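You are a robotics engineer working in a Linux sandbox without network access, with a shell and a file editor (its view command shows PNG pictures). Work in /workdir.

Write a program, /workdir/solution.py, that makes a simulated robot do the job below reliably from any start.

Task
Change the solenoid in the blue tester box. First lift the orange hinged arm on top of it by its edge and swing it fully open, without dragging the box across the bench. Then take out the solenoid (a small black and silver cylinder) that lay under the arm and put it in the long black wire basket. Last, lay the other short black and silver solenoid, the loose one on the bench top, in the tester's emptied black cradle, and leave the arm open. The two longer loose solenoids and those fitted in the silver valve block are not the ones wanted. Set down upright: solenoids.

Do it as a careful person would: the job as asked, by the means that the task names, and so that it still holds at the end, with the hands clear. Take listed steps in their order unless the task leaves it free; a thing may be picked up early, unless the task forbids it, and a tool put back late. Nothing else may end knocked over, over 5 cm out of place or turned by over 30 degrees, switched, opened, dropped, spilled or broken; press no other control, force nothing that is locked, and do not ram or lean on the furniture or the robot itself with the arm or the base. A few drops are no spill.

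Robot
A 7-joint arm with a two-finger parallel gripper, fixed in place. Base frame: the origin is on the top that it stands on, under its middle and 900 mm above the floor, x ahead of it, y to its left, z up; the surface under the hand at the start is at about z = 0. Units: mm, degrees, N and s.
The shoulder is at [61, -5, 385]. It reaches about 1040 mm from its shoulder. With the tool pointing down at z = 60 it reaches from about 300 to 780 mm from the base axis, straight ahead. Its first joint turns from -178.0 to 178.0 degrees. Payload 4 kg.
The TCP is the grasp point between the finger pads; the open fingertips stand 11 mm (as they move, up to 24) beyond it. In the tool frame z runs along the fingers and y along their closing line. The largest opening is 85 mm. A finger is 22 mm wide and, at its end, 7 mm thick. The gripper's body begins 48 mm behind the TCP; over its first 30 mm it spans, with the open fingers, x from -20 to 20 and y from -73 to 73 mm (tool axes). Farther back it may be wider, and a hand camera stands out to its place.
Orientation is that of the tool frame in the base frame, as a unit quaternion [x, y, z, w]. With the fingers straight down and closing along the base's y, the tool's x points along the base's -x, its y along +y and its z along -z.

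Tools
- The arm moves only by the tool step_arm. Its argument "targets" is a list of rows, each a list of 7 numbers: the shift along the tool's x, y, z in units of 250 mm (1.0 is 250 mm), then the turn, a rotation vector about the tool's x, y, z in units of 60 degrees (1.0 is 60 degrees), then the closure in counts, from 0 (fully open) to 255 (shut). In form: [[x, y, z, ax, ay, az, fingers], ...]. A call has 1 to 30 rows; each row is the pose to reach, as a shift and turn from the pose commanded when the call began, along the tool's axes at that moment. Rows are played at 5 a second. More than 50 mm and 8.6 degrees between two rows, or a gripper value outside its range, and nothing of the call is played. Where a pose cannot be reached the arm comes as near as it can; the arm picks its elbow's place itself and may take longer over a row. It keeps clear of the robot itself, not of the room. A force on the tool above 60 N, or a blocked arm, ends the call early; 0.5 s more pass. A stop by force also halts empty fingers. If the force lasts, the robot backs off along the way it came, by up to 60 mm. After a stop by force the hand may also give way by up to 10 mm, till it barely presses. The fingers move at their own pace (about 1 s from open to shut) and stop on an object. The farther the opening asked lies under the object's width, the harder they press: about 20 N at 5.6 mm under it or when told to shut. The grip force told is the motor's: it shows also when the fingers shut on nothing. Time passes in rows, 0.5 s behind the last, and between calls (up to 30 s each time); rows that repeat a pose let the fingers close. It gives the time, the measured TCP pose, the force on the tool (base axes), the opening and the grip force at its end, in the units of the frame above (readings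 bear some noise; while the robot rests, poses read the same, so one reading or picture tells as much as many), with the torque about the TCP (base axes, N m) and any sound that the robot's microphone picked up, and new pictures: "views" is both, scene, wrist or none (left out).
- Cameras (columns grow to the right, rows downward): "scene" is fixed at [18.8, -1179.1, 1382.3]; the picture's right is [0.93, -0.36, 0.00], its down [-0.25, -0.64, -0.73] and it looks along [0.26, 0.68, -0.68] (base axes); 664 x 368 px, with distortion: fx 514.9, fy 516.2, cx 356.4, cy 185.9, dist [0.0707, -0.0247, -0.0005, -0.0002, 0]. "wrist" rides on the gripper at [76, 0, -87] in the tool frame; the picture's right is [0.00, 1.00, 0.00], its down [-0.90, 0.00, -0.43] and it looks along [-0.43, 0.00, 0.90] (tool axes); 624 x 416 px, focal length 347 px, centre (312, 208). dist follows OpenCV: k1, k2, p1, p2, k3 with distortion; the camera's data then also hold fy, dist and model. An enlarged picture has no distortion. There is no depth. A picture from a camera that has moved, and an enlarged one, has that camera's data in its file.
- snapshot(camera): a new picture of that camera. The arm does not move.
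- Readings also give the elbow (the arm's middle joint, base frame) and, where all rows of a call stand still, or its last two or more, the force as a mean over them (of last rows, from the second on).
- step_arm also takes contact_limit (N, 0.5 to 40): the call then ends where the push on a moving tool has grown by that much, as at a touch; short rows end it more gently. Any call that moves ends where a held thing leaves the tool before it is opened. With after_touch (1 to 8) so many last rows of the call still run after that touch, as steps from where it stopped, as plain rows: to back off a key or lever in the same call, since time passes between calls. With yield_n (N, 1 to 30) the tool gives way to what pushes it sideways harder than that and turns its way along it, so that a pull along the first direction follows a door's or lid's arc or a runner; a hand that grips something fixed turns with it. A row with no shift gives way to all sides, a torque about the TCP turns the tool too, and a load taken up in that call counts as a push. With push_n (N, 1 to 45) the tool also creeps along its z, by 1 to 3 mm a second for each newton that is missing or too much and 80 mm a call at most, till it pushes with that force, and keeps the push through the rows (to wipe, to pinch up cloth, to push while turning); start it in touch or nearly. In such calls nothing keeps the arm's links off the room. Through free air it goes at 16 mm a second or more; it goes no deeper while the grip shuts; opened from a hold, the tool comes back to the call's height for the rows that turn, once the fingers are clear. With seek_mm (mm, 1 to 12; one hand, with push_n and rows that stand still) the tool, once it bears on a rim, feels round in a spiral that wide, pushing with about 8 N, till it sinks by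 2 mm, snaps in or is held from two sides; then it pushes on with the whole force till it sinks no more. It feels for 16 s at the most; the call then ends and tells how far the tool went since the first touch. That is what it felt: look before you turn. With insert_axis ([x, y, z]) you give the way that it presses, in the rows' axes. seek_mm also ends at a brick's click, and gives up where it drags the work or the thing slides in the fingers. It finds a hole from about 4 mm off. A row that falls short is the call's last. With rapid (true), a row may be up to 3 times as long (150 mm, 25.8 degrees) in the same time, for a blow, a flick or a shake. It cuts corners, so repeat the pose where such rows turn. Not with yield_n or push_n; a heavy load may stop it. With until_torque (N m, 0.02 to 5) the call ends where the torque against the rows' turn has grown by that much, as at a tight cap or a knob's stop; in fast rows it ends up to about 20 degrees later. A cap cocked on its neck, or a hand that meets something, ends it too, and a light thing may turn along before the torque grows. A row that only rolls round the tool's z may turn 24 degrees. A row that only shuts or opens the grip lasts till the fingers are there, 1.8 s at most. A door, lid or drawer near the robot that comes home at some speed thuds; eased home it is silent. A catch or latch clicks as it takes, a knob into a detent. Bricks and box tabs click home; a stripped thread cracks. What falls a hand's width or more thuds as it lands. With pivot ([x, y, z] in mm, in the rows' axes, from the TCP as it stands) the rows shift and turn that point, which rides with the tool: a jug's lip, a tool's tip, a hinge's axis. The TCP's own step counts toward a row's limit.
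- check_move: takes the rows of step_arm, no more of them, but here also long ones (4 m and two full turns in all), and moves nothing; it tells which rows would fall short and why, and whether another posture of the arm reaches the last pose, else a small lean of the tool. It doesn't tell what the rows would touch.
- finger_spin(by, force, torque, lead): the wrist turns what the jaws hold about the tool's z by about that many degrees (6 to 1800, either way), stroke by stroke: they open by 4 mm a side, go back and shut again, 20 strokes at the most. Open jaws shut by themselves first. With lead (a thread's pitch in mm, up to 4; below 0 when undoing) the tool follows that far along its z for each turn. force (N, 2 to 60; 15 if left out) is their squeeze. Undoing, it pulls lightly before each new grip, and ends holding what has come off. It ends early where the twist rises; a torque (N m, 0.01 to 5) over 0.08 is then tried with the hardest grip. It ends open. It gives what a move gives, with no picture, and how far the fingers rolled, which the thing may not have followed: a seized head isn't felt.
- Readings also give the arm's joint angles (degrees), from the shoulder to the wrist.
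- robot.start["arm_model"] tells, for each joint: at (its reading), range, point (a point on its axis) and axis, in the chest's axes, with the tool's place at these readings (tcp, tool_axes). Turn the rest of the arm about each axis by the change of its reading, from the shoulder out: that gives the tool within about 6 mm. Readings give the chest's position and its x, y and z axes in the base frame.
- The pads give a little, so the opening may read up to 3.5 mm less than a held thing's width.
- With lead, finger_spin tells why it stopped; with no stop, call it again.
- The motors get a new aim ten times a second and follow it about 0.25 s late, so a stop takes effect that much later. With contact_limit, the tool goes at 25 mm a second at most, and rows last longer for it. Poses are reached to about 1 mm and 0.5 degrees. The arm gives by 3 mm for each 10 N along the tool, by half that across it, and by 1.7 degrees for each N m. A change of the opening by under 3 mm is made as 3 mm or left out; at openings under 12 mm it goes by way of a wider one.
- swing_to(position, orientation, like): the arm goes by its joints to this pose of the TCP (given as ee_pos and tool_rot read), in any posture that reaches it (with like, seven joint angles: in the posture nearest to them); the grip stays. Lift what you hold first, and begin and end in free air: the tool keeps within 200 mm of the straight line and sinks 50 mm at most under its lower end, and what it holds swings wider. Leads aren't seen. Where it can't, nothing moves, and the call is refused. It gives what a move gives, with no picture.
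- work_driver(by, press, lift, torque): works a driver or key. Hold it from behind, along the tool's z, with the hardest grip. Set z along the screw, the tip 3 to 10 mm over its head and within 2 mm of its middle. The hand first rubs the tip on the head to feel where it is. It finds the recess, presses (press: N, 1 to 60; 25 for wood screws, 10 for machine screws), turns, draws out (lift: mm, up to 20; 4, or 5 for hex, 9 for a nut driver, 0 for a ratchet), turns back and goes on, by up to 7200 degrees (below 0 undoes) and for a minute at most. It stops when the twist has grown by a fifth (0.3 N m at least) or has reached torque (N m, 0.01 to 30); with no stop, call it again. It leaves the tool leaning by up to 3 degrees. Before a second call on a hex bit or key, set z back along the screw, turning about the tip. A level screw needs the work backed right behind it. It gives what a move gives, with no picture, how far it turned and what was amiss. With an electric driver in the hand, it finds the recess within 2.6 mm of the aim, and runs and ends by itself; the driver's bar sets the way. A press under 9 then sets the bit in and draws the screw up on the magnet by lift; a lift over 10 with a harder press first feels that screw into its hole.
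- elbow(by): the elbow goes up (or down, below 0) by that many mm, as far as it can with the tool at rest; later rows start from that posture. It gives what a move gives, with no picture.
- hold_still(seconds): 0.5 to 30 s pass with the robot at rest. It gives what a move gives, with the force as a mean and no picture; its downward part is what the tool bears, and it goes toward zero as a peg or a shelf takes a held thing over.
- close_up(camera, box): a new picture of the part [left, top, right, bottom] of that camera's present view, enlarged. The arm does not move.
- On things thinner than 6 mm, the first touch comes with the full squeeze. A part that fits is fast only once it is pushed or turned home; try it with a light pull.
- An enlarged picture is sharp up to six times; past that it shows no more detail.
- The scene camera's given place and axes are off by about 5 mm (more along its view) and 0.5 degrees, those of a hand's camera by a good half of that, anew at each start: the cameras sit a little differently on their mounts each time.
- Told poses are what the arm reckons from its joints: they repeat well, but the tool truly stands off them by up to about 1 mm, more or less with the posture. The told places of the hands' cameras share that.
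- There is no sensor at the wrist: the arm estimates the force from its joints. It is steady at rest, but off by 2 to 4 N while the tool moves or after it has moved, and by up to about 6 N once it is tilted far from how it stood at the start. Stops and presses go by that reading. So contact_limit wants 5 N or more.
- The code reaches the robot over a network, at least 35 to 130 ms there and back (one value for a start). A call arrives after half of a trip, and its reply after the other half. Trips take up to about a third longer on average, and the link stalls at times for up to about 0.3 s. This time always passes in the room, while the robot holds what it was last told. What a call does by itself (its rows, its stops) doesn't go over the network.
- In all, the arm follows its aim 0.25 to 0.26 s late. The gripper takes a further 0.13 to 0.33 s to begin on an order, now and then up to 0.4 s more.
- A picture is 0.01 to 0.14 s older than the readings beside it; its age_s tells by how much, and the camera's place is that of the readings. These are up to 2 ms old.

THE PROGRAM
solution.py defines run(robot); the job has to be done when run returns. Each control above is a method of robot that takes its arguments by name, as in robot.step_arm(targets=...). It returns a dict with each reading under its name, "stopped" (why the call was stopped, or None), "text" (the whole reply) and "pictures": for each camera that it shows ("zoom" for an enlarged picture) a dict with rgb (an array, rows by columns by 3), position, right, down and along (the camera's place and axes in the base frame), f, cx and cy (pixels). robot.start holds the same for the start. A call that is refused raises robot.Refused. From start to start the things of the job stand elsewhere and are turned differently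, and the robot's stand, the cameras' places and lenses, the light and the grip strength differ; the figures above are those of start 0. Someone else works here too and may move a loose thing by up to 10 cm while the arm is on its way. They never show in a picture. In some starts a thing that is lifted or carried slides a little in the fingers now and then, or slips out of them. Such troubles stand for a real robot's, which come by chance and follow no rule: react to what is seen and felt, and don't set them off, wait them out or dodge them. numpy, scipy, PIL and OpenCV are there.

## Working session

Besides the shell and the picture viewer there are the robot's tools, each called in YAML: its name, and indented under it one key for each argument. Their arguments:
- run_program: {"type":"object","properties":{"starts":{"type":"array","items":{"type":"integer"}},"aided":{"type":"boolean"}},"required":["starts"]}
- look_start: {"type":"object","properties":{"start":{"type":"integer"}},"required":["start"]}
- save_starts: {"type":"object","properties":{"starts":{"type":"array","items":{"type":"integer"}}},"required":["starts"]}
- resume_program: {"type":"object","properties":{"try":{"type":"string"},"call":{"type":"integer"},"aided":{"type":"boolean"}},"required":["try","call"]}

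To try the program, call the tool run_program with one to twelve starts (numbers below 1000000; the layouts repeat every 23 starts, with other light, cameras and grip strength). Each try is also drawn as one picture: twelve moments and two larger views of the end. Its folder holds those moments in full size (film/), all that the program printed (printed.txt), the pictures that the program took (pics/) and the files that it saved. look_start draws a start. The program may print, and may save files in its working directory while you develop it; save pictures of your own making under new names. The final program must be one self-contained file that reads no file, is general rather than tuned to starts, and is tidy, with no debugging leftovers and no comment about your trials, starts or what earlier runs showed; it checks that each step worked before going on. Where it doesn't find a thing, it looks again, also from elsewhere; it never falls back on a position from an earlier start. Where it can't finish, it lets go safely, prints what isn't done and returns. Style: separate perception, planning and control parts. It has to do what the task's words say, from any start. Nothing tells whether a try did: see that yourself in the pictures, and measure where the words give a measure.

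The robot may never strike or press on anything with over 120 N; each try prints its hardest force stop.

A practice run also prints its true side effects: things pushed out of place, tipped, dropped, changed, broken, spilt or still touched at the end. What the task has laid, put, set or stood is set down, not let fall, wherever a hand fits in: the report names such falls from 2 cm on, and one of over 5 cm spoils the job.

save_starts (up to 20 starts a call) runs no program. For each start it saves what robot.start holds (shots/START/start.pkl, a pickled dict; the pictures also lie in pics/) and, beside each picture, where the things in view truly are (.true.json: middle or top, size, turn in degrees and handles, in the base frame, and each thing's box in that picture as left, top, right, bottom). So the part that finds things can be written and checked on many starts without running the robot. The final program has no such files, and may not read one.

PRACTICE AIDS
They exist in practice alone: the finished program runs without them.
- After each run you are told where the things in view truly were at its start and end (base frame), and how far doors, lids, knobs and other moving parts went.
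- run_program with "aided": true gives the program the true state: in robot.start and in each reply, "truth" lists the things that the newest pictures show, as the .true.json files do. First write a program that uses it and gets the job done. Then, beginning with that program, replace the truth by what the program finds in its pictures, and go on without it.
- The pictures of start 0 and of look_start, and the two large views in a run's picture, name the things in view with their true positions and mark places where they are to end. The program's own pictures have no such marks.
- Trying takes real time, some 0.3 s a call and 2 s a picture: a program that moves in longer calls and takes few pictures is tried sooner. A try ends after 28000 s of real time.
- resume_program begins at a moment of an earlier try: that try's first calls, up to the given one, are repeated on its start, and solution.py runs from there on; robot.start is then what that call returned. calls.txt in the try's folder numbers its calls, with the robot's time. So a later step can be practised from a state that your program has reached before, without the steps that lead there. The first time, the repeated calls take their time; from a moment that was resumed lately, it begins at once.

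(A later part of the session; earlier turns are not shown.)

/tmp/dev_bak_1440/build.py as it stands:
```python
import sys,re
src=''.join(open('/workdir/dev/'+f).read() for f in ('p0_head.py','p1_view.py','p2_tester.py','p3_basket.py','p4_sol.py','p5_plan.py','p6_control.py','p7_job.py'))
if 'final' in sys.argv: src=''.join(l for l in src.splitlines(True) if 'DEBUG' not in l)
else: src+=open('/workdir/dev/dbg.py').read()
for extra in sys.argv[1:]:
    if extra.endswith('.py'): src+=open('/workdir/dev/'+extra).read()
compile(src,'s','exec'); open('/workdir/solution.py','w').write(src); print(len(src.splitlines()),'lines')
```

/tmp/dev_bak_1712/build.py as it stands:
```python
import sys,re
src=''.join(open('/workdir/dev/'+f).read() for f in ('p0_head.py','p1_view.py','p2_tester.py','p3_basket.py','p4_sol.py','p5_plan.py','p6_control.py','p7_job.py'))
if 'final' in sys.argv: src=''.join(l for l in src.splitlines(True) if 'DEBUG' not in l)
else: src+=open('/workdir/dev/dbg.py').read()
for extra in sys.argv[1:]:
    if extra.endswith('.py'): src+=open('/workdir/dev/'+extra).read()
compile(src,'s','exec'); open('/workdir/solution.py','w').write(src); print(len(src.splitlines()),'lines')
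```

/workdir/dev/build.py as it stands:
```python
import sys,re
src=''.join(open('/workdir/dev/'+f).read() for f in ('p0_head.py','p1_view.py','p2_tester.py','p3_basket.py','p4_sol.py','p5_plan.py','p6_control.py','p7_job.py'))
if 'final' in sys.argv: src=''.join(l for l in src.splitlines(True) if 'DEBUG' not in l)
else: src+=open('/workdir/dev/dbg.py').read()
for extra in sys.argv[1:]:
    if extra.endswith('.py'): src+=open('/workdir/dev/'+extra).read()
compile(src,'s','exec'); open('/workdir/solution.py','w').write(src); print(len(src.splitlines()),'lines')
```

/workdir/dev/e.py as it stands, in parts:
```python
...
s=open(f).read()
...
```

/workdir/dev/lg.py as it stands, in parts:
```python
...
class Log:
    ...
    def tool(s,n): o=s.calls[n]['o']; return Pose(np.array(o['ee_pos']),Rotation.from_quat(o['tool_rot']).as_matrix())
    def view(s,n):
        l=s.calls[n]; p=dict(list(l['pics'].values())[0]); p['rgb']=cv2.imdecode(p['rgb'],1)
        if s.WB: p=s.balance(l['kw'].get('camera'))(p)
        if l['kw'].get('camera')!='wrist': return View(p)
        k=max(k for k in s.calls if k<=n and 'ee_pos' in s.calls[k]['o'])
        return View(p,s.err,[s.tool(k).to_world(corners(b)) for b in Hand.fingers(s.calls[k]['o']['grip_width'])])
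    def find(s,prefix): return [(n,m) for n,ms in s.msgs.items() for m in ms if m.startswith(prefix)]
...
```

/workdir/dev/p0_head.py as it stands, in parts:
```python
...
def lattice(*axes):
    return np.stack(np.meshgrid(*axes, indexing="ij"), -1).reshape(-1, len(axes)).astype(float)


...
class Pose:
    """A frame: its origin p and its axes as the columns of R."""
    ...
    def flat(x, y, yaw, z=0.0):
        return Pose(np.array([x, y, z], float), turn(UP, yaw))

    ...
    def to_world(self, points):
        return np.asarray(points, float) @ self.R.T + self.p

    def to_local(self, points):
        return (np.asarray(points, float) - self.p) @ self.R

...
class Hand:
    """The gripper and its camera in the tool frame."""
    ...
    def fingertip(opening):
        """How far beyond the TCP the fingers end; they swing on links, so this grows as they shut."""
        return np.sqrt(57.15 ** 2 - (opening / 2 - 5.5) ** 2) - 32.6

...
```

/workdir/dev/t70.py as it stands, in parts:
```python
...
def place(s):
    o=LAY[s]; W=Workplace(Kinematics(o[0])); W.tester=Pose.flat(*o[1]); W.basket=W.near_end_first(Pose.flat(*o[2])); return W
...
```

run_program:
  starts: [0,1,2,4,5,13,15,20,22,3,9,16]
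  aided: true

```text
start 0: the program ran to its end; ended at 197 s after 97 calls; force stops 0; side effects: spare solenoid was dropped, not set down; picture: runs/051_start0/film.png
truly, at the start (base frame, mm): probe arm middle [455.0, 215.0, 115.0], turned to 0.1 degrees (shut -9.0, open 106.0); spare solenoid middle [444.0, 192.0, 94.0], turned -45.0 degrees; mesh basket top [802.0, -19.0, 5.0], turned 173.0 degrees; lock-up solenoid middle [335.0, -179.0, 16.0], turned -96.0 degrees; tester cradle top [438.0, 198.0, 79.0], turned -45.0 degrees; solenoid tester middle [438.0, 198.0, 60.0], turned -45.0 degrees; solenoid tester plug middle [617.0, 434.0, 200.0], turned -45.0 degrees; bath lid middle [205.0, 502.0, 205.0], turned -45.0 degrees; ultrasonic bath plug middle [419.0, 632.0, 270.0], turned -45.0 degrees
truly, at the end (base frame, mm): probe arm middle [494.0, 254.0, 152.0], turned to 106.0 degrees (shut -9.0, open 106.0); spare solenoid middle [749.0, -46.0, 19.0], turned -14.0 degrees; mesh basket top [802.0, -19.0, 5.0], turned 173.0 degrees; lock-up solenoid middle [335.0, -179.0, 16.0], turned -96.0 degrees; tester cradle top [438.0, 198.0, 79.0], turned -45.0 degrees; solenoid tester middle [438.0, 198.0, 60.0], turned -45.0 degrees; mesh basket middle [802.0, -19.0, 72.0], turned 173.0 degrees; valve body bolt middle [637.0, -158.0, 4.0], turned 175.0 degrees; valve body bolt middle [632.0, -173.0, 4.0], turned 178.0 degrees; valve body bolt middle [629.0, -193.0, 4.0], turned -156.0 degrees; valve body bolt middle [631.0, -204.0, 4.0], turned 176.0 degrees; spacer sleeve middle [588.0, -222.0, 4.0], turned -45.0 degrees; filter cover middle [1130.0, -189.0, 263.0], turned -51.0 degrees; ring pliers middle [617.0, -342.0, 6.0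], turned -45.0 degrees; pliers handle middle [642.0, -385.0, 6.0], turned to -0.0 degrees (shut 0.0, open 24.0)
truly, parts that move: probe arm turns from -9 (shut) to 106 (open) degrees: 0.1 at the start, 0.1 to 106 on the way, 106 at the end; tester on key slides from 0 (shut) to 2 (open) mm: -0 at the start, -0 to -0 on the way, -0 at the end; test key slides from 0 (shut) to 2 (open) mm: -0 at the start, -0 to -0 on the way, -0 at the end; pliers handle turns from 0 (shut) to 24 (open) degrees: -0 at the start, -0 to -0 on the way, -0 at the end
Trying again: the solenoid slipped out of the fingers.
Trying again: the solenoid slipped out of the fingers.
Trying again: test drop.
The old solenoid fell into the basket; it now lies upright there.
Done: the old solenoid is in the basket, the new one in the cradle, and the orange arm is open.

start 1: the program ran to its end; ended at 322 s after 155 calls; force stops 0; side effects: spare solenoid was dropped, not set down; picture: runs/051_start1/film.png
truly, at the start (base frame, mm): probe arm middle [526.0, 74.0, 115.0], turned to 0.1 degrees (shut -9.0, open 106.0); spare solenoid middle [515.0, 51.0, 94.0], turned -45.0 degrees; mesh basket top [868.0, -75.0, 5.0], turned -57.0 degrees; lock-up solenoid middle [219.0, -417.0, 16.0], turned -57.0 degrees; tester cradle top [509.0, 57.0, 79.0], turned -45.0 degrees; solenoid tester middle [509.0, 57.0, 60.0], turned -45.0 degrees; steel parts dish middle [438.0, -170.0, 21.0], turned -45.0 degrees; test key middle [509.0, -57.0, 35.0], slid to -0.0 (shut 0.0, open 2.0); tester on key middle [480.0, -29.0, 35.0], slid to -0.0 (shut 0.0, open 2.0); servo cover middle [339.0, -85.0, 6.0], turned -45.0 degrees; spacer sleeve middle [659.0, -364.0, 4.0], turned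 -45.0 degrees; valve body bolt middle [708.0, -300.0, 4.0], turned 175.0 degrees; valve body bolt middle [703.0, -314.0, 4.0], turned 178.0 degrees; valve body bolt middle [700.0, -334.0, 4.0], turned -156.0 degrees; valve body bolt middle [701.0, -346.0, 4.0], turned 176.0 degrees
truly, at the end (base frame, mm): probe arm middle [564.0, 112.0, 152.0], turned to 106.0 degrees (shut -9.0, open 106.0); spare solenoid middle [919.0, -110.0, 19.0], turned 122.0 degrees; mesh basket top [869.0, -74.0, 5.0], turned -56.0 degrees; lock-up solenoid middle [219.0, -417.0, 16.0], turned -57.0 degrees; tester cradle top [509.0, 57.0, 79.0], turned -45.0 degrees; solenoid tester middle [509.0, 57.0, 60.0], turned -45.0 degrees; mesh basket middle [869.0, -74.0, 72.0], turned -56.0 degrees; valve body bolt middle [708.0, -300.0, 4.0], turned 175.0 degrees; filter cover middle [1201.0, -331.0, 263.0], turned -51.0 degrees; solenoid tester plug middle [688.0, 292.0, 200.0], turned -45.0 degrees
truly, parts that move: probe arm turns from -9 (shut) to 106 (open) degrees: 0.1 at the start, 0.1 to 106 on the way, 106 at the end; test key slides from 0 (shut) to 2 (open) mm: -0 at the start, -0 to -0 on the way, -0 at the end; tester on key slides from 0 (shut) to 2 (open) mm: -0 at the start, -0 to -0 on the way, -0 at the end; pliers handle turns from 0 (shut) to 24 (open) degrees: -0 at the start, -0 to -0 on the way, -0 at the end
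Trying again: test drop.
The old solenoid fell into the basket; it now lies upright there.
Done: the old solenoid is in the basket, the new one in the cradle, and the orange arm is open.

start 2: the program ran to its end; ended at 444 s after 261 calls; force stops 0; side effects: spare solenoid was dropped, not set down; picture: runs/051_start2/film.png
truly, at the start (base frame, mm): probe arm middle [526.0, 74.0, 115.0], turned to 0.1 degrees (shut -9.0, open 106.0); spare solenoid middle [515.0, 51.0, 94.0], turned -45.0 degrees; mesh basket top [920.0, -75.0, 5.0], turned -38.0 degrees; lock-up solenoid middle [302.0, -225.0, 16.0], turned 80.0 degrees; tester cradle top [509.0, 57.0, 79.0], turned -45.0 degrees; solenoid tester middle [509.0, 57.0, 60.0], turned -45.0 degrees; test key middle [509.0, -57.0, 35.0], slid to -0.0 (shut 0.0, open 2.0); tester on key middle [480.0, -29.0, 35.0], slid to -0.0 (shut 0.0, open 2.0); solenoid tester plug middle [688.0, 292.0, 200.0], turned -45.0 degrees; steel parts dish middle [438.0, -170.0, 21.0], turned -45.0 degrees; solenoid tester cord middle [628.0, 229.0, 38.0]; servo cover middle [339.0, -85.0, 6.0], turned -45.0 degrees; funnel middle [240.0, 14.0, 63.0], turned -45.0 degrees
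truly, at the end (base frame, mm): probe arm middle [564.0, 112.0, 152.0], turned to 106.0 degrees (shut -9.0, open 106.0); spare solenoid middle [953.0, -133.0, 16.0], turned -61.0 degrees; mesh basket top [920.0, -75.0, 5.0], turned -38.0 degrees; lock-up solenoid middle [302.0, -225.0, 16.0], turned 80.0 degrees; tester cradle top [509.0, 57.0, 79.0], turned -45.0 degrees; solenoid tester middle [509.0, 57.0, 60.0], turned -45.0 degrees; press lever middle [6.0, 671.0, 370.0], turned to -0.0 degrees (shut 0.0, open 126.0); lid middle [205.0, 629.0, 216.0], turned -45.0 degrees; bath lid middle [276.0, 361.0, 205.0], turned -45.0 degrees; press ram middle [-92.0, 658.0, 233.0], slid to -0.0 (shut 0.0, open 45.0); measuring jug middle [56.0, 467.0, 73.0], turned 45.0 degrees; pump hub bush middle [-99.0, 382.0, 45.0], slid to 0.0 (shut 0.0, open 15.0); gearbox fluid bottle middle [205.0, 629.0, 112.0], turned -45.0 degrees; ultrasonic bath middle [276.0, 361.0, 93.0], turned -45.0 degrees; pump hub middle [-99.0, 382.0, 20.0], turned -45.0 degrees; sun gear bush middle [-198.0, 452.0, 45.0], slid to 0.0 (shut 0.0, open 15.0)
truly, parts that move: probe arm turns from -9 (shut) to 106 (open) degrees: 0.1 at the start, 0.1 to 106 on the way, 106 at the end; test key slides from 0 (shut) to 2 (open) mm: -0 at the start, -0 to -0 on the way, -0 at the end; tester on key slides from 0 (shut) to 2 (open) mm: -0 at the start, -0 to -0 on the way, -0 at the end; bath heat key slides from 0 (shut) to 2 (open) mm: -0 at the start, -0 to -0 on the way, -0 at the end; bath start key slides from 0 (shut) to 2 (open) mm: -0 at the start, -0 to -0 on the way, -0 at the end; press lever turns from 0 (shut) to 126 (open) degrees: -0 at the start, -0 to -0 on the way, -0 at the end; press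 ram slides from 0 (shut) to 45 (open) mm: -0 at the start, -0 to -0 on the way, -0 at the end; pump hub bush slides from 0 (shut) to 15 (open) mm: 0 at the start, 0 to 0 on the way, 0 at the end
Trying again: test drop.
Not done: check the old solenoid (it went into the basket, but is not to be seen there).

start 4: the program ran to its end; ended at 452 s after 182 calls; force stops 0; side effects: spare solenoid was dropped, not set down; picture: runs/051_start4/film.png
truly, at the start (base frame, mm): probe arm middle [597.0, 74.0, 115.0], turned to 0.1 degrees (shut -9.0, open 106.0); spare solenoid middle [586.0, 51.0, 94.0], turned -45.0 degrees; mesh basket top [916.0, -106.0, 5.0], turned -30.0 degrees; lock-up solenoid middle [294.0, -270.0, 16.0], turned -81.0 degrees; tester cradle top [580.0, 57.0, 79.0], turned -45.0 degrees; solenoid tester middle [580.0, 57.0, 60.0], turned -45.0 degrees; tester on key middle [551.0, -29.0, 35.0], slid to -0.0 (shut 0.0, open 2.0); test key middle [579.0, -57.0, 35.0], slid to -0.0 (shut 0.0, open 2.0); steel parts dish middle [509.0, -170.0, 21.0], turned -45.0 degrees
truly, at the end (base frame, mm): probe arm middle [635.0, 112.0, 152.0], turned to 106.0 degrees (shut -9.0, open 106.0); spare solenoid middle [887.0, -80.0, 18.0], turned 173.0 degrees; mesh basket top [916.0, -107.0, 5.0], turned -28.0 degrees; lock-up solenoid middle [294.0, -270.0, 16.0], turned -81.0 degrees; tester cradle top [580.0, 57.0, 79.0], turned -45.0 degrees; solenoid tester middle [580.0, 57.0, 60.0], turned -45.0 degrees; mesh basket middle [916.0, -107.0, 72.0], turned -28.0 degrees; test key middle [579.0, -57.0, 35.0], slid to -0.0 (shut 0.0, open 2.0); valve body bolt middle [779.0, -300.0, 4.0], turned 175.0 degrees; valve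 body bolt middle [773.0, -314.0, 4.0], turned 178.0 degrees; tester on key middle [551.0, -29.0, 35.0], slid to -0.0 (shut 0.0, open 2.0); valve body bolt middle [770.0, -334.0, 4.0], turned -156.0 degrees; valve body bolt middle [772.0, -346.0, 4.0], turned 176.0 degrees; solenoid tester plug middle [759.0, 292.0, 200.0], turned -45.0 degrees; spacer sleeve middle [730.0, -364.0, 4.0], turned -45.0 degrees; steel parts dish middle [509.0, -170.0, 21.0], turned -45.0 degrees
truly, parts that move: probe arm turns from -9 (shut) to 106 (open) degrees: 0.1 at the start, 0.1 to 106 on the way, 106 at the end; tester on key slides from 0 (shut) to 2 (open) mm: -0 at the start, -0 to -0 on the way, -0 at the end; test key slides from 0 (shut) to 2 (open) mm: -0 at the start, -0 to -0 on the way, -0 at the end; bath heat key slides from 0 (shut) to 2 (open) mm: -0 at the start, -0 to -0 on the way, -0 at the end
Trying again: test drop.
Trying again: the fingers closed to 0 mm instead of 5.
Trying again: the fingers closed to 0 mm instead of 5.
Trying again: the hand found no way down into the basket.
Trying again: the hand found no way down into the basket.
Trying again: the fingers did not get round the basket's rim.
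Not done: turn the old solenoid upright (it lies in the basket where the hand cannot get at it).

start 5: the program ran to its end; ended at 146 s after 70 calls; force stops 0; side effects: spare solenoid was dropped, not set down; picture: runs/051_start5/film.png
truly, at the start (base frame, mm): probe arm middle [455.0, 215.0, 115.0], turned to 0.1 degrees (shut -9.0, open 106.0); spare solenoid middle [444.0, 192.0, 94.0], turned -45.0 degrees; mesh basket top [875.0, 51.0, 5.0], turned -42.0 degrees; lock-up solenoid middle [350.0, -166.0, 16.0], turned -55.0 degrees; tester cradle top [438.0, 198.0, 79.0], turned -45.0 degrees; solenoid tester middle [438.0, 198.0, 60.0], turned -45.0 degrees; steel parts dish middle [368.0, -28.0, 21.0], turned -45.0 degrees; test key middle [438.0, 84.0, 35.0], slid to -0.0 (shut 0.0, open 2.0); tester on key middle [410.0, 113.0, 35.0], slid to -0.0 (shut 0.0, open 2.0)
truly, at the end (base frame, mm): probe arm middle [494.0, 254.0, 152.0], turned to 106.0 degrees (shut -9.0, open 106.0); spare solenoid middle [765.0, 173.0, 30.0], turned 142.0 degrees; mesh basket top [874.0, 51.0, 5.0], turned -42.0 degrees; lock-up solenoid middle [350.0, -166.0, 16.0], turned -55.0 degrees; tester cradle top [438.0, 198.0, 79.0], turned -45.0 degrees; solenoid tester middle [438.0, 198.0, 60.0], turned -45.0 degrees; mesh basket middle [874.0, 51.0, 72.0], turned -42.0 degrees; solenoid tester plug middle [617.0, 434.0, 200.0], turned -45.0 degrees; test key middle [438.0, 84.0, 35.0], slid to -0.0 (shut 0.0, open 2.0); valve body bolt middle [637.0, -158.0, 4.0], turned 175.0 degrees; valve body bolt middle [632.0, -173.0, 4.0], turned 178.0 degrees; solenoid tester cord middle [558.0, 370.0, 38.0]; tester on key middle [410.0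, 113.0, 35.0], slid to -0.0 (shut 0.0, open 2.0); valve body bolt middle [629.0, -193.0, 4.0], turned -156.0 degrees; valve body bolt middle [631.0, -204.0, 4.0], turned 176.0 degrees
truly, parts that move: probe arm turns from -9 (shut) to 106 (open) degrees: 0.1 at the start, 0.1 to 106 on the way, 106 at the end; test key slides from 0 (shut) to 2 (open) mm: -0 at the start, -0 to -0 on the way, -0 at the end; tester on key slides from 0 (shut) to 2 (open) mm: -0 at the start, -0 to -0 on the way, -0 at the end; bath heat key slides from 0 (shut) to 2 (open) mm: -0 at the start, -0 to -0 on the way, -0 at the end; bath start key slides from 0 (shut) to 2 (open) mm: -0 at the start, -0 to -0 on the way, -0 at the end
Trying again: test drop.
Not done: turn the old solenoid upright (it lies in the basket where the hand cannot get at it).

start 13: the program ran to its end; ended at 123 s after 60 calls; force stops 0; side effects: spare solenoid was dropped, not set down; picture: runs/051_start13/film.png
truly, at the start (base frame, mm): probe arm middle [562.0, 39.0, 115.0], turned to 0.1 degrees (shut -9.0, open 106.0); spare solenoid middle [550.0, 15.0, 94.0], turned -45.0 degrees; mesh basket top [914.0, -174.0, 5.0], turned -30.0 degrees; lock-up solenoid middle [202.0, -391.0, 16.0], turned 91.0 degrees; tester cradle top [544.0, 21.0, 79.0], turned -45.0 degrees; solenoid tester middle [544.0, 21.0, 60.0], turned -45.0 degrees; steel parts dish middle [474.0, -205.0, 21.0], turned -45.0 degrees; servo cover middle [375.0, -120.0, 6.0], turned -45.0 degrees
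truly, at the end (base frame, mm): probe arm middle [600.0, 77.0, 152.0], turned to 106.0 degrees (shut -9.0, open 106.0); spare solenoid middle [771.0, -127.0, 18.0], turned -30.0 degrees; mesh basket top [914.0, -174.0, 5.0], turned -30.0 degrees; lock-up solenoid middle [202.0, -391.0, 16.0], turned 91.0 degrees; tester cradle top [544.0, 21.0, 79.0], turned -45.0 degrees; solenoid tester middle [544.0, 21.0, 60.0], turned -45.0 degrees; mesh basket middle [914.0, -174.0, 72.0], turned -30.0 degrees; test key middle [544.0, -92.0, 35.0], slid to -0.0 (shut 0.0, open 2.0); valve body bolt middle [743.0, -335.0, 4.0], turned 175.0 degrees; valve body bolt middle [738.0, -349.0, 4.0], turned 178.0 degrees; tester on key middle [516.0, -64.0, 35.0], slid to -0.0 (shut 0.0, open 2.0); valve body bolt middle [735.0, -369.0, 4.0], turned -156.0 degrees; valve body bolt middle [737.0, -381.0, 4.0], turned 176.0 degrees; solenoid tester plug middle [723.0, 257.0, 200.0], turned -45.0 degrees; steel parts dish middle [474.0, -205.0, 21.0], turned -45.0 degrees; solenoid tester cord middle [664.0, 193.0, 38.0]
truly, parts that move: probe arm turns from -9 (shut) to 106 (open) degrees: 0.1 at the start, 0.1 to 106 on the way, 106 at the end; tester on key slides from 0 (shut) to 2 (open) mm: -0 at the start, -0 to -0 on the way, -0 at the end; test key slides from 0 (shut) to 2 (open) mm: -0 at the start, -0 to -0 on the way, -0 at the end
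Trying again: test drop.
Not done: turn the old solenoid upright (it lies in the basket where the hand cannot get at it).

start 15: the program ran to its end; ended at 487 s after 201 calls; force stops 0; side effects: spare solenoid was dropped, not set down; picture: runs/051_start15/film.png
truly, at the start (base frame, mm): probe arm middle [526.0, 74.0, 115.0], turned to 0.1 degrees (shut -9.0, open 106.0); spare solenoid middle [515.0, 51.0, 94.0], turned -45.0 degrees; lock-up solenoid middle [148.0, -318.0, 16.0], turned 2.0 degrees; tester cradle top [509.0, 57.0, 79.0], turned -45.0 degrees; solenoid tester middle [509.0, 57.0, 60.0], turned -45.0 degrees; bath lid middle [276.0, 361.0, 205.0], turned -45.0 degrees; ultrasonic bath plug middle [490.0, 490.0, 270.0], turned -45.0 degrees; ultrasonic bath middle [276.0, 361.0, 93.0], turned -45.0 degrees; bath heat key middle [280.0, 224.0, 45.0], slid to -0.0 (shut 0.0, open 2.0); bath start key middle [252.0, 252.0, 45.0], slid to -0.0 (shut 0.0, open 2.0); ultrasonic bath cord middle [447.0, 474.0, 68.0]; solenoid tester plug middle [688.0, 292.0, 200.0], turned -45.0 degrees; lid middle [205.0, 629.0, 216.0], turned -45.0 degrees
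truly, at the end (base frame, mm): probe arm middle [564.0, 112.0, 152.0], turned to 106.0 degrees (shut -9.0, open 106.0); spare solenoid middle [871.0, -76.0, 15.0], turned 116.0 degrees; mesh basket top [874.0, -97.0, 5.0], turned 118.0 degrees; lock-up solenoid middle [148.0, -318.0, 16.0], turned 2.0 degrees; tester cradle top [509.0, 57.0, 79.0], turned -45.0 degrees; solenoid tester middle [509.0, 57.0, 60.0], turned -45.0 degrees; mesh basket middle [874.0, -97.0, 72.0], turned 118.0 degrees; valve body bolt middle [708.0, -300.0, 4.0], turned 175.0 degrees; valve body bolt middle [703.0, -314.0, 4.0], turned 178.0 degrees; valve body bolt middle [699.0, -334.0, 4.0], turned -156.0 degrees; valve body bolt middle [701.0, -346.0, 4.0], turned 176.0 degrees; test key middle [509.0, -57.0, 35.0], slid to -0.0 (shut 0.0, open 2.0); solenoid tester plug middle [688.0, 292.0, 200.0], turned -45.0 degrees; spacer sleeve middle [659.0, -364.0, 4.0], turned -45.0 degrees; tester on key middle [480.0, -29.0, 35.0], slid to -0.0 (shut 0.0, open 2.0)
truly, parts that move: probe arm turns from -9 (shut) to 106 (open) degrees: 0.1 at the start, 0.1 to 106 on the way, 106 at the end; bath heat key slides from 0 (shut) to 2 (open) mm: -0 at the start, -0 to -0 on the way, -0 at the end; bath start key slides from 0 (shut) to 2 (open) mm: -0 at the start, -0 to -0 on the way, -0 at the end; tester on key slides from 0 (shut) to 2 (open) mm: -0 at the start, -0 to -0 on the way, -0 at the end; test key slides from 0 (shut) to 2 (open) mm: -0 at the start, -0 to -0 on the way, -0 at the end
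Trying again: test drop.
Trying again: the fingers closed to 0 mm instead of 5.
Trying again: the fingers closed to 0 mm instead of 5.
Not done: turn the old solenoid upright (it lies in the basket where the hand cannot get at it).

start 20: the program ran to its end; ended at 135 s after 60 calls; force stops 0; side effects: spare solenoid was dropped, not set down; picture: runs/051_start20/film.png
truly, at the start (base frame, mm): probe arm middle [526.0, 74.0, 115.0], turned to 0.1 degrees (shut -9.0, open 106.0); spare solenoid middle [515.0, 51.0, 94.0], turned -45.0 degrees; mesh basket top [819.0, -160.0, 5.0], turned 122.0 degrees; lock-up solenoid middle [480.0, -382.0, 16.0], turned -89.0 degrees; tester cradle top [509.0, 57.0, 79.0], turned -45.0 degrees; solenoid tester middle [509.0, 57.0, 60.0], turned -45.0 degrees; solenoid tester plug middle [688.0, 292.0, 200.0], turned -45.0 degrees; ultrasonic bath plug middle [490.0, 490.0, 270.0], turned -45.0 degrees; bath lid middle [276.0, 361.0, 205.0], turned -45.0 degrees; solenoid tester cord middle [629.0, 228.0, 38.0]; tester on key middle [480.0, -29.0, 35.0], slid to -0.0 (shut 0.0, open 2.0)
truly, at the end (base frame, mm): probe arm middle [564.0, 112.0, 152.0], turned to 106.0 degrees (shut -9.0, open 106.0); spare solenoid middle [733.0, -89.0, 19.0], turned -56.0 degrees; mesh basket top [818.0, -160.0, 5.0], turned 122.0 degrees; lock-up solenoid middle [480.0, -382.0, 16.0], turned -89.0 degrees; tester cradle top [509.0, 57.0, 79.0], turned -45.0 degrees; solenoid tester middle [509.0, 57.0, 60.0], turned -45.0 degrees; mesh basket middle [818.0, -160.0, 72.0], turned 122.0 degrees; test key middle [509.0, -57.0, 35.0], slid to -0.0 (shut 0.0, open 2.0); valve body bolt middle [708.0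, -300.0, 4.0], turned 175.0 degrees; tester on key middle [480.0, -29.0, 35.0], slid to -0.0 (shut 0.0, open 2.0); valve body bolt middle [703.0, -314.0, 4.0], turned 178.0 degrees; valve body bolt middle [699.0, -334.0, 4.0], turned -156.0 degrees; valve body bolt middle [701.0, -346.0, 4.0], turned 176.0 degrees; solenoid tester plug middle [688.0, 292.0, 200.0], turned -45.0 degrees; steel parts dish middle [438.0, -170.0, 21.0], turned -45.0 degrees; solenoid tester cord middle [629.0, 228.0, 38.0]
truly, parts that move: probe arm turns from -9 (shut) to 106 (open) degrees: 0.1 at the start, 0.1 to 106 on the way, 106 at the end; tester on key slides from 0 (shut) to 2 (open) mm: -0 at the start, -0 to -0 on the way, -0 at the end; test key slides from 0 (shut) to 2 (open) mm: -0 at the start, -0 to -0 on the way, -0 at the end; pliers handle turns from 0 (shut) to 24 (open) degrees: -0 at the start, -0 to -0 on the way, -0 at the end
Trying again: test drop.
The old solenoid fell into the basket; it now lies upright there.
Done: the old solenoid is in the basket, the new one in the cradle, and the orange arm is open.

start 22: the program ran to its end; ended at 1197 s after 682 calls; force stops 0; side effects: none; picture: runs/051_start22/film.png
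truly, at the start (base frame, mm): probe arm middle [370.0, 474.0, 115.0], turned to 0.1 degrees (shut -9.0, open 106.0); spare solenoid middle [378.0, 450.0, 94.0], turned 0.0 degrees; mesh basket top [779.0, 474.0, 5.0], turned -171.0 degrees; lock-up solenoid middle [367.0, 100.0, 16.0], turned -127.0 degrees; tester cradle top [370.0, 450.0, 79.0], turned 0.0 degrees; solenoid tester middle [370.0, 450.0, 60.0], turned 0.0 degrees; tester on key middle [410.0, 369.0, 35.0], slid to -0.0 (shut 0.0, open 2.0); test key middle [450.0, 369.0, 35.0], slid to -0.0 (shut 0.0, open 2.0)
truly, at the end (base frame, mm): probe arm middle [370.0, 528.0, 152.0], turned to 106.0 degrees (shut -9.0, open 106.0); spare solenoid middle [715.0, 437.0, 19.0], turned -172.0 degrees; mesh basket top [773.0, 474.0, 5.0], turned -171.0 degrees; lock-up solenoid middle [367.0, 100.0, 16.0], turned -127.0 degrees; tester cradle top [370.0, 450.0, 79.0], turned 0.0 degrees; solenoid tester middle [370.0, 450.0, 60.0], turned 0.0 degrees; mesh basket middle [773.0, 474.0, 72.0], turned -171.0 degrees; valve body bolt middle [763.0, 339.0, 4.0], turned -140.0 degrees; valve body bolt middle [769.0, 325.0, 4.0], turned -137.0 degrees; valve body bolt middle [781.0, 308.0, 4.0], turned -111.0 degrees; valve body bolt middle [790.0, 301.0, 4.0], turned -139.0 degrees; spacer sleeve middle [773.0, 259.0, 4.0], turned 0.0 degrees; test key middle [450.0, 369.0, 35.0], slid to -0.0 (shut 0.0, open 2.0); tester on key middle [410.0, 369.0, 35.0], slid to -0.0 (shut 0.0, open 2.0); steel parts dish middle [480.0, 240.0, 21.0], turned 0.0 degrees; ring pliers middle [878.0, 194.0, 6.0], turned 0.0 degrees
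truly, parts that move: probe arm turns from -9 (shut) to 106 (open) degrees: 0.1 at the start, 0.1 to 106 on the way, 106 at the end; tester on key slides from 0 (shut) to 2 (open) mm: -0 at the start, -0 to -0 on the way, -0 at the end; test key slides from 0 (shut) to 2 (open) mm: -0 at the start, -0 to -0 on the way, -0 at the end; bath heat key slides from 0 (shut) to 2 (open) mm: -0 at the start, -0 to -0 on the way, -0 at the end; bath start key slides from 0 (shut) to 2 (open) mm: -0 at the start, -0 to -0 on the way, -0 at the end; pump hub bush slides from 0 (shut) to 15 (open) mm: 0 at the start, 0 to 0 on the way, 0 at the end; pliers handle turns from 0 (shut) to 24 (open) degrees: -0 at the start, -0 to -0 on the way, -0 at the end
Trying again: test drop.
Trying again: the hand found no way down into the basket.
Trying again: the solenoid slipped out of the fingers.
Done: the old solenoid is in the basket, the new one in the cradle, and the orange arm is open.

start 3: the program ran to its end; ended at 126 s after 60 calls; force stops 0; side effects: spare solenoid was dropped, not set down; picture: runs/051_start3/film.png
truly, at the start (base frame, mm): probe arm middle [562.0, 109.0, 115.0], turned to 0.1 degrees (shut -9.0, open 106.0); spare solenoid middle [550.0, 86.0, 94.0], turned -45.0 degrees; mesh basket top [952.0, -55.0, 5.0], turned 149.0 degrees; lock-up solenoid middle [218.0, -317.0, 16.0], turned -9.0 degrees; tester cradle top [544.0, 92.0, 79.0], turned -45.0 degrees; solenoid tester middle [544.0, 92.0, 60.0], turned -45.0 degrees; steel parts dish middle [474.0, -134.0, 21.0], turned -45.0 degrees
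truly, at the end (base frame, mm): probe arm middle [600.0, 147.0, 152.0], turned to 106.0 degrees (shut -9.0, open 106.0); spare solenoid middle [808.0, -3.0, 15.0], turned -35.0 degrees; mesh basket top [951.0, -55.0, 5.0], turned 149.0 degrees; lock-up solenoid middle [218.0, -317.0, 16.0], turned -9.0 degrees; tester cradle top [544.0, 92.0, 79.0], turned -45.0 degrees; solenoid tester middle [544.0, 92.0, 60.0], turned -45.0 degrees; mesh basket middle [951.0, -55.0, 72.0], turned 149.0 degrees; solenoid tester plug middle [723.0, 328.0, 200.0], turned -45.0 degrees; solenoid tester cord middle [664.0, 264.0, 38.0]; steel parts dish middle [474.0, -134.0, 21.0], turned -45.0 degrees
truly, parts that move: probe arm turns from -9 (shut) to 106 (open) degrees: 0.1 at the start, 0.1 to 106 on the way, 106 at the end; tester on key slides from 0 (shut) to 2 (open) mm: -0 at the start, -0 to -0 on the way, -0 at the end; test key slides from 0 (shut) to 2 (open) mm: -0 at the start, -0 to -0 on the way, -0 at the end
Trying again: test drop.
Not done: turn the old solenoid upright (it lies in the basket where the hand cannot get at it).

start 9: the program ran to its end; ended at 202 s after 101 calls; force stops 0; side effects: none; picture: runs/051_start9/film.png
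truly, at the start (base frame, mm): probe arm middle [562.0, 109.0, 115.0], turned to 0.1 degrees (shut -9.0, open 106.0); spare solenoid middle [550.0, 86.0, 94.0], turned -45.0 degrees; mesh basket top [914.0, -107.0, 5.0], turned 147.0 degrees; lock-up solenoid middle [503.0, -326.0, 16.0], turned -50.0 degrees; tester cradle top [544.0, 92.0, 79.0], turned -45.0 degrees; solenoid tester middle [544.0, 92.0, 60.0], turned -45.0 degrees; bath lid middle [311.0, 396.0, 205.0], turned -45.0 degrees; ultrasonic bath plug middle [525.0, 525.0, 270.0], turned -45.0 degrees; bath heat key middle [316.0, 259.0, 45.0], slid to -0.0 (shut 0.0, open 2.0); solenoid tester plug middle [723.0, 327.0, 200.0], turned -45.0 degrees; bath start key middle [287.0, 287.0, 45.0], slid to -0.0 (shut 0.0, open 2.0)
truly, at the end (base frame, mm): probe arm middle [600.0, 147.0, 152.0], turned to 106.0 degrees (shut -9.0, open 106.0); spare solenoid middle [860.0, -62.0, 19.0], turned -40.0 degrees; mesh basket top [914.0, -107.0, 5.0], turned 147.0 degrees; lock-up solenoid middle [503.0, -326.0, 16.0], turned -50.0 degrees; tester cradle top [544.0, 92.0, 79.0], turned -45.0 degrees; solenoid tester middle [544.0, 92.0, 60.0], turned -45.0 degrees; mesh basket middle [914.0, -107.0, 72.0], turned 147.0 degrees; valve body bolt middle [743.0, -264.0, 4.0], turned 175.0 degrees; valve body bolt middle [738.0, -279.0, 4.0], turned 178.0 degrees; valve body bolt middle [735.0, -299.0, 4.0], turned -156.0 degrees; test key middle [544.0, -22.0, 35.0], slid to -0.0 (shut 0.0, open 2.0); valve body bolt middle [737.0, -311.0, 4.0], turned 176.0 degrees; spacer sleeve middle [694.0, -329.0, 4.0], turned -45.0 degrees; tester on key middle [516.0, 7.0, 35.0], slid to -0.0 (shut 0.0, open 2.0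); solenoid tester plug middle [723.0, 327.0, 200.0], turned -45.0 degrees; steel parts dish middle [474.0, -134.0, 21.0], turned -45.0 degrees
truly, parts that move: probe arm turns from -9 (shut) to 106 (open) degrees: 0.1 at the start, 0.1 to 106 on the way, 106 at the end; bath heat key slides from 0 (shut) to 2 (open) mm: -0 at the start, -0 to -0 on the way, -0 at the end; bath start key slides from 0 (shut) to 2 (open) mm: -0 at the start, -0 to -0 on the way, -0 at the end; tester on key slides from 0 (shut) to 2 (open) mm: -0 at the start, -0 to -0 on the way, -0 at the end; test key slides from 0 (shut) to 2 (open) mm: -0 at the start, -0 to -0 on the way, -0 at the end
Trying again: the solenoid slipped out of the fingers.
Done: the old solenoid is in the basket, the new one in the cradle, and the orange arm is open.

start 16: the program ran to its end; ended at 571 s after 255 calls; force stops 0; side effects: spare solenoid was dropped, not set down; picture: runs/051_start16/film.png
truly, at the start (base frame, mm): probe arm middle [456.0, 144.0, 115.0], turned to 0.1 degrees (shut -9.0, open 106.0); spare solenoid middle [444.0, 121.0, 94.0], turned -45.0 degrees; mesh basket top [898.0, -28.0, 5.0], turned -46.0 degrees; lock-up solenoid middle [269.0, -396.0, 16.0], turned -16.0 degrees; tester cradle top [438.0, 127.0, 79.0], turned -45.0 degrees; solenoid tester middle [438.0, 127.0, 60.0], turned -45.0 degrees; bath lid middle [205.0, 431.0, 205.0], turned -45.0 degrees; solenoid tester plug middle [617.0, 363.0, 200.0], turned -45.0 degrees; ultrasonic bath middle [205.0, 431.0, 93.0], turned -45.0 degrees; ultrasonic bath cord middle [376.0, 544.0, 68.0]; solenoid tester cord middle [558.0, 299.0, 38.0]; funnel middle [170.0, 85.0, 63.0],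 turned -45.0 degrees
truly, at the end (base frame, mm): probe arm middle [494.0, 183.0, 152.0], turned to 106.0 degrees (shut -9.0, open 106.0); spare solenoid middle [919.0, -35.0, 19.0], turned 82.0 degrees; mesh basket top [895.0, -24.0, 5.0], turned -45.0 degrees; lock-up solenoid middle [269.0, -396.0, 16.0], turned -16.0 degrees; tester cradle top [438.0, 127.0, 79.0], turned -45.0 degrees; solenoid tester middle [438.0, 127.0, 60.0], turned -45.0 degrees; mesh basket middle [895.0, -24.0, 72.0], turned -45.0 degrees; filter cover middle [1130.0, -260.0, 263.0], turned -51.0 degrees; valve body bolt middle [631.0, -275.0, 4.0], turned 176.0 degrees
truly, parts that move: probe arm turns from -9 (shut) to 106 (open) degrees: 0.1 at the start, 0.1 to 106 on the way, 106 at the end; tester on key slides from 0 (shut) to 2 (open) mm: -0 at the start, -0 to -0 on the way, -0 at the end; test key slides from 0 (shut) to 2 (open) mm: -0 at the start, -0 to -0 on the way, -0 at the end; pliers handle turns from 0 (shut) to 24 (open) degrees: -0 at the start, -0 to -0 on the way, -0 at the end
Trying again: the solenoid slipped out of the fingers.
Trying again: test drop.
Trying again: the hand met something.
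Trying again: the fingers met something beside the old solenoid.
Trying again: the fingers met something beside the old solenoid.
Trying again: the fingers closed to 0 mm instead of 5.
The old solenoid fell into the basket; it now lies upright there.
Done: the old solenoid is in the basket, the new one in the cradle, and the orange arm is open.
```

```bash
cd /workdir/dev; python build.py final >/dev/null; N=34 python t87.py 051_start4 051_start15 051_start16 051_start22| grep -v "pressed\|plan left" | cut -c1-100; N=8 python t87.py 051_start2 051_start5 051_start13 051_start3 | cut -c1-100
```

```text
== 051_start4
   SETBACK test drop
 fit [-54.   8.  20.] yaw -156 p2 r122 s30
   stroke short 0.24 [0.9 1.9 0.2] 60.1
T [-38. -17.  16.] yaw -157 tilt 89
T [-38. -21.  16.] yaw -156 tilt 90
 fit [-19.  15.  18.] yaw -34 p-4 r86 s19
 fit [-38. -25.  17.] yaw -155 p-1 r91 s35
   grasp inf None None
   grip 0.00 31.7
   SETBACK the fingers closed to 0 mm instead of 5
 fit [-38. -25.  18.] yaw -156 p-2 r85 s42
   stroke short 0.25 [2.6 2.0 0.2] 60.1
T [-23. -49.  18.] yaw -157 tilt 59
T [-23. -52.  18.] yaw -157 tilt 60
 fit [-23. -57.  17.] yaw -156 p-0 r61 s39
   stroke short 0.51 [1.4 2.4 1.2] 60.1
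T [-19. -60.  18.] yaw -157 tilt 60
T [-21. -65.  18.] yaw -156 tilt 60
 fit [-19. -69.  16.] yaw -156 p-0 r60 s42
   grasp inf None None
   grip 0.00 27.5
   SETBACK the fingers closed to 0 mm instead of 5
 fit [-20. -69.  17.] yaw -157 p-0 r58 s40
== 051_start15
   SETBACK test drop
 fit [-106.    3.   25.] yaw 120 p9 r162 s8
 fit [-21.  15.  16.] yaw 177 p0 r-90 s33
   grasp inf None None
   grip 4.00 24.9
T [-62. -42.  16.] yaw 176 tilt 90
   slid [-69.5 8.6 0.0] 1.18 [1.6 -1.8 1.2]
 fit [-62. -40.  18.] yaw 176 p-2 r-90 s37
   stroke short 0.81 [-0.6 -0.9 -0.8] 0.00
T [-61. -23.  20.] yaw 177 tilt 14
T [-63. -46.  15.] yaw 177 tilt 108
 fit [-63. -44.  18.] yaw 178 p-3 r-105 s34
   stroke short 0.57 [-1.0 -0.9 -1.4] 0.00
T [-62. -45.  15.] yaw 177 tilt 105
T [-61. -14.  16.] yaw 177 tilt 90
 fit [-62. -12.  18.] yaw 177 p-3 r-90 s35
   grasp inf None None
   grip 0.00 20.3
   SETBACK the fingers closed to 0 mm instead of 5
 fit [-62. -10.  17.] yaw 177 p-1 r-90 s39
   stroke short 0.47 [-0.2 -0.3 -0.3] 0.00
T [-60.   7.  20.] yaw 177 tilt 13
T [-62. -18.  15.] yaw 177 tilt 108
== 051_start16
   SETBACK the solenoid slipped out of the fingers
 fit [-405. -217.   92.] yaw -1 p-1 r36 s52
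   grasp 30.7 51.3 [15.1 -20.0 -140.0]
   grip 51.3 23.4
 fit [-430. -219.   92.] yaw 0 p-2 r1 s52
   grip 9.90 26.2
T [29. 14. 15.] yaw 131 tilt 108
   SETBACK test drop
 fit [-75.  39.  24.] yaw -75 p10 r-162 s9
 fit [24. 14. 19.] yaw 131 p-1 r118 s39
   grasp inf None None
   grip 3.90 23.0
T [-38. -51.  15.] yaw 130 tilt 108
T [-40. -53.  15.] yaw 131 tilt 108
   slid [-100.0 3.2 0.0] 1.03 [1.8 -1.1 4.6]
 fit [-45. -52.  18.] yaw 130 p-4 r90 s36
   stroke short 1.29 [-0.6 1.1 3.0] 60.0
T [-28. -55.  15.] yaw 126 tilt 108
 fit [-33. -55.  18.] yaw 126 p1 r88 s37
   stroke short 2.48 [-3.4 0.5 6.4] 60.0
T [-55. -78.  15.] yaw 126 tilt 108
T [-61. -81.  15.] yaw 126 tilt 108
   stop stopped in row 3: the arm was blocked (hand on something out [818
T [-56. -77.  15.] yaw 126 tilt 108
   SETBACK the hand met something
 fit [-46. -73.  24.] yaw 35 p1 r-178 s22
 fit [-61. -77.  20.] yaw 127 p-2 r124 s33
== 051_start22
   SETBACK test drop
 fit [-125.    4.   24.] yaw 61 p4 r-162 s12
 fit [-450.   31.   99.] yaw -97 p-8 r151 s27
 fit [29. 29. 17.] yaw -3 p-2 r-23 s28
   stroke short 0.72 [0.2 0.9 2.8] 59.6
T [28. 25. 19.] yaw 1 tilt 30
 fit [29. 27. 17.] yaw -2 p-2 r-24 s28
 fit [-782.  135.   19.] yaw 170 p-1 r-147 s6
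 fit [-461.  223.   21.] yaw -93 p-19 r-164 s18
   stop stopped in row 9: the force on the tool changed by as much a [804
   stroke short 100.6 [-0.9 -0.7 1.2] 59.6
   SETBACK the hand found no way down into the basket
 fit [30. 25. 17.] yaw 1 p-1 r-31 s35
   stroke short 0.32 [-1.8 1.6 1.3] 59.6
 fit [31. 25. 17.] yaw 2 p-0 r-30 s37
   stroke short 1.12 [-0.9 -0.5 0.5] 59.6
T [30. 27. 19.] yaw 1 tilt 30
 fit [31. 26. 16.] yaw 2 p-0 r-30 s36
   stroke short 0.63 [-2.0 0.6 1.5] 59.6
 fit [31. 27. 17.] yaw -1 p-2 r-24 s28
 fit [-461.  223.   20.] yaw -93 p-18 r-164 s18
== 051_start2
   SETBACK test drop
 fit [-68.   9.  26.] yaw -58 p-22 r-128 s7
 fit [-448. -154.   98.] yaw -94 p-7 r146 s28
 fit [-448. -155.   99.] yaw -95 p-7 r152 s29
 fit [-55. 100.  20.] yaw -8 p2 r170 s22
== 051_start5
   SETBACK test drop
 fit [-95.  11.  24.] yaw -61 p6 r-179 s16
 fit [-162.   13.   33.] yaw 155 p-89 r128 s37
   grasp inf None None
   grasp inf None None
== 051_start13
   SETBACK test drop
 fit [-96.  24.  24.] yaw -53 p1 r180 s7
 fit [-146.  -34.   17.] yaw -0 p-0 r-61 s45
   grasp inf None None
   grasp inf None None
== 051_start3
   SETBACK test drop
 fit [-75.   2.  25.] yaw -58 p-19 r-126 s10
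 fit [-143.  -36.   19.] yaw -4 p-2 r-108 s39
   grasp inf None None
   grasp inf None None
```

```bash
cd /workdir/dev; cat > t89.py <<'EOF'
from t70 import *
for run in sys.argv[1:]:
    L=Log(run); B0=place(int(run.split('start')[1])%23).basket; print('==',run)
    for n,m in L.find('stroke short'):
        out=[]; face=None
        ns=[n]+[k for k,_ in L.find('pressed') if n<k<=n+3][:2]; ns.append(ns[-1]+1)
        for k in ns:
            if k not in L.calls: continue
            T=L.calls[k]['T']; s=T['spare solenoid']; b=T.get('mesh basket'); o=L.calls[k]['o']
            if 'ee_pos' not in o: continue
            bc=np.array(b.get('centre') or b.get('top'))
            t=L.tool(k); op=o['grip_width']; C=Pose.flat(*s['centre'][:2],s['yaw'],s['centre'][2])
            fs=[t.to_world(lattice((-11,11),sd*np.array([op/2 if op>5 else -7,op/2+7]),[Hand.fingertip(op)])) for sd in (1,-1)]
            f=min(fs,key=lambda f:np.linalg.norm(f.mean(0)-C.p)); fl=C.to_local(f)
            out.append(f"can{B0.to_local(s['centre'])[:2].round()} t{s['tilt']:.0f} B{B0.to_local(bc)[:2].round()} fy[{fl[:,1].min():.0f},{fl[:,1].max():.0f}] fx[{fl[:,0].min():.0f},{fl[:,0].max():.0f}] fz{f[:,2].min():.1f} F{o['force'][2]:.0f}")
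        print(n,f'op{op:.0f}',' | '.join(out[:1]+[x.split(' fx')[0]+' fz'+x.split(' fz')[1] for x in out[1:-1]]+[out[-1].split(' fy')[0]]))
EOF
python t89.py 051_start0 051_start1 051_start4 051_start15 051_start16 051_start20 051_start22 050_start178 2>&1 | sed 's/  */ /g; s/\[ /[/g; s/\. / /g; s/\.\]/]/g'
```

```text
== 051_start0
== 051_start1
134 op0 can[16 -24] t30 B[-42 -53] fy[-12,11] fx[-26,-12] fz30.5 F2 | can[16 -24] t30 B[-42 -53] fy[-12,10] fz26.3 F6 | can[15 -32] t0 B[-42 -53] fy[-7,15] fz26.1 F8 | can[15 -33] t0 B[-42 -53]
== 051_start4
53 op60 can[-55 12] t108 B[1 -1] fy[-15,8] fx[-28,-14] fz30.6 F0 | can[-55 12] t110 B[1 -1] fy[-16,7] fz28.3 F4 | can[-38 -17] t89 B[9 -28] fy[-7,16] fz22.5 F6 | can[-38 -21] t90 B[8 -31]
87 op60 can[-38 -21] t90 B[8 -31] fy[-17,6] fx[-27,-13] fz30.7 F0 | can[-38 -21] t90 B[8 -31] fy[-17,6] fz27.9 F3 | can[-23 -49] t59 B[16 -58] fy[-9,14] fz24.1 F6 | can[-23 -52] t60 B[15 -60]
99 op60 can[-23 -52] t60 B[15 -61] fy[-13,9] fx[-27,-13] fz30.5 F1 | can[-23 -52] t60 B[15 -61] fy[-12,11] fz28.5 F6 | can[-19 -60] t60 B[19 -68] fy[-11,11] fz27.8 F11 | can[-21 -65] t60 B[18 -72]
126 op60 can[-21 -65] t60 B[18 -72] fy[-12,11] fx[-29,-15] fz30.3 F1 | can[-20 -64] t60 B[18 -72] fy[-13,10] fz29.6 F12 | can[-12 -85] t60 B[26 -94]
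141 op0 can[-14 -90] t60 B[25 -99] fy[-9,16] fx[-36,-16] fz40.9 F1 | can[-14 -90] t60 B[25 -99]
150 op0 can[-13 -89] t60 B[25 -98] fy[-8,17] fx[-37,-17] fz41.0 F1 | can[-13 -89] t60 B[25 -98]
== 051_start15
87 op0 can[-62 -43] t90 B[-43 -57] fy[-3,19] fx[-36,-20] fz25.8 F-1 | can[-62 -43] t90 B[-43 -57] fy[-3,19] fz22.3 F4 | can[-61 -23] t14 B[-42 -56] fy[-16,7] fz26.4 F8 | can[-63 -46] t108 B[-43 -55]
100 op0 can[-63 -46] t108 B[-43 -55] fy[-3,19] fx[-30,-15] fz25.3 F-1 | can[-62 -45] t105 B[-43 -55] fy[-4,18] fz23.2 F3 | can[-61 -14] t90 B[-41 -27] fy[-3,19] fz22.7 F6 | can[-62 -14] t90 B[-41 -27]
124 op0 can[-61 -13] t90 B[-41 -26] fy[-2,19] fx[-35,-20] fz25.6 F-0 | can[-61 -12] t90 B[-41 -26] fy[-2,20] fz22.3 F3 | can[-60 7] t13 B[-41 -26] fy[-15,7] fz26.2 F5 | can[-62 -18] t108 B[-41 -26]
137 op0 can[-62 -18] t108 B[-41 -26] fy[-3,19] fx[-30,-15] fz25.9 F-0 | can[-61 -17] t103 B[-41 -26] fy[-4,18] fz22.9 F3 | can[-59 12] t108 B[-39 2] fy[-6,16] fz23.8 F5 | can[-59 12] t108 B[-39 2]
163 op0 can[-58 13] t108 B[-39 3] fy[-3,18] fx[-30,-14] fz25.9 F0 | can[-58 13] t108 B[-39 3] fy[-4,18] fz25.6 F5 | can[-57 28] t41 B[-39 3] fy[-22,0] fz27.0 F8 | can[-59 12] t108 B[-39 3]
177 op0 can[-59 12] t108 B[-39 3] fy[-5,17] fx[-30,-14] fz25.4 F-0 | can[-59 12] t108 B[-39 3] fy[-5,17] fz25.0 F5 | can[-58 27] t39 B[-39 3] fy[-24,-2] fz27.4 F7 | can[-59 11] t108 B[-39 3]
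== 051_start16
131 op60 can[-40 -53] t108 B[-68 -69] fy[-14,5] fx[-29,-8] fz31.3 F3 | can[-40 -53] t109 B[-69 -69] fy[-16,4] fz30.8 F16 | can[-28 -55] t108 B[-75 -78]
146 op60 can[-28 -55] t108 B[-75 -79] fy[-14,5] fx[-29,-7] fz32.5 F6 | can[-28 -55] t109 B[-75 -78] fy[-16,2] fz31.9 F21 | can[-55 -78] t108 B[-101 -101]
221 op0 can[-56 -77] t108 B[-103 -101] fy[-18,6] fx[-37,-12] fz27.8 F3 | can[-56 -78] t109 B[-103 -101] fy[-18,6] fz24.3 F6 | can[-73 -90] t30 B[-104 -103] fy[2,26] fz25.7 F9 | can[-75 -91] t30 B[-107 -104]
233 op0 can[-75 -91] t30 B[-107 -104] fy[-12,12] fx[-35,-9] fz29.8 F1 | can[-75 -91] t30 B[-107 -104] fy[-12,12] fz27.2 F5 | can[-82 -97] t0 B[-107 -104] fy[-8,16] fz27.3 F9 | can[-82 -97] t0 B[-107 -104]
== 051_start20
52 op60 can[-106 -17] t60 B[1 -1] fy[-5,17] fx[-16,-7] fz26.2 F2 | can[-106 -17] t60 B[1 -1] fy[-5,17] fz22.5 F3 | can[-105 -34] t4 B[1 -1] fy[-13,9] fz24.4 F6 | can[-105 -36] t0 B[0 -2]
== 051_start22
119 op60 can[27 28] t30 B[-2 1] fy[-5,17] fx[-23,-16] fz30.1 F3 | can[28 28] t30 B[-1 1] fy[-5,18] fz30.1 F13 | can[28 28] t30 B[-1 1]
302 op60 can[29 26] t30 B[-0 -2] fy[-2,20] fx[-23,-16] fz130.8 F1 | can[29 26] t30 B[-0 -2]
313 op60 can[29 26] t30 B[-0 -2] fy[-3,19] fx[-25,-18] fz30.5 F1 | can[29 26] t30 B[-0 -2] fy[-2,20] fz30.2 F8 | can[29 26] t30 B[-0 -2]
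329 op60 can[29 26] t30 B[-0 -2] fy[-5,18] fx[-25,-18] fz31.1 F0 | can[30 27] t30 B[1 -1] fy[-5,18] fz31.2 F10 | can[30 27] t30 B[1 -1]
345 op60 can[30 26] t30 B[1 -1] fy[-2,20] fx[-24,-18] fz31.1 F2 | can[30 26] t30 B[1 -1] fy[-1,21] fz31.0 F12 | can[30 26] t30 B[1 -1]
534 op60 can[30 26] t30 B[1 -2] fy[-3,20] fx[-23,-17] fz31.4 F4 | can[31 27] t30 B[2 -1] fy[-2,20] fz30.9 F16 | can[31 27] t30 B[2 -1]
== 050_start178
29 op60 can[-204 -48] t108 B[-79 -64] fy[-0,22] fx[-22,-5] fz30.6 F1 | can[-204 -48] t108 B[-79 -64] fy[1,23] fz26.3 F4 | can[-211 -58] t54 B[-79 -64] fy[-11,11] fz26.7 F9 | can[-203 -47] t108 B[-79 -64]
43 op60 can[-203 -47] t108 B[-79 -64] fy[0,22] fx[-22,-4] fz29.6 F1 | can[-203 -47] t108 B[-79 -64] fy[-1,21] fz27.1 F4 | can[-210 -57] t58 B[-79 -64] fy[-10,12] fz26.7 F7 | can[-203 -47] t108 B[-79 -64]
56 op60 can[-203 -47] t108 B[-79 -64] fy[3,25] fx[-21,-5] fz29.2 F2 | can[-203 -46] t108 B[-79 -64] fy[3,25] fz25.4 F4 | can[-213 -62] t31 B[-79 -65] fy[-11,11] fz26.7 F6 | can[-215 -63] t30 B[-80 -65]
71 op60 can[-215 -63] t30 B[-80 -65] fy[4,26] fx[-22,-5] fz28.6 F2 | can[-215 -63] t30 B[-80 -65] fy[6,28] fz24.7 F4 | can[-222 -75] t30 B[-82 -68] fy[4,26] fz25.2 F4 | can[-223 -76] t30 B[-82 -68]
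```

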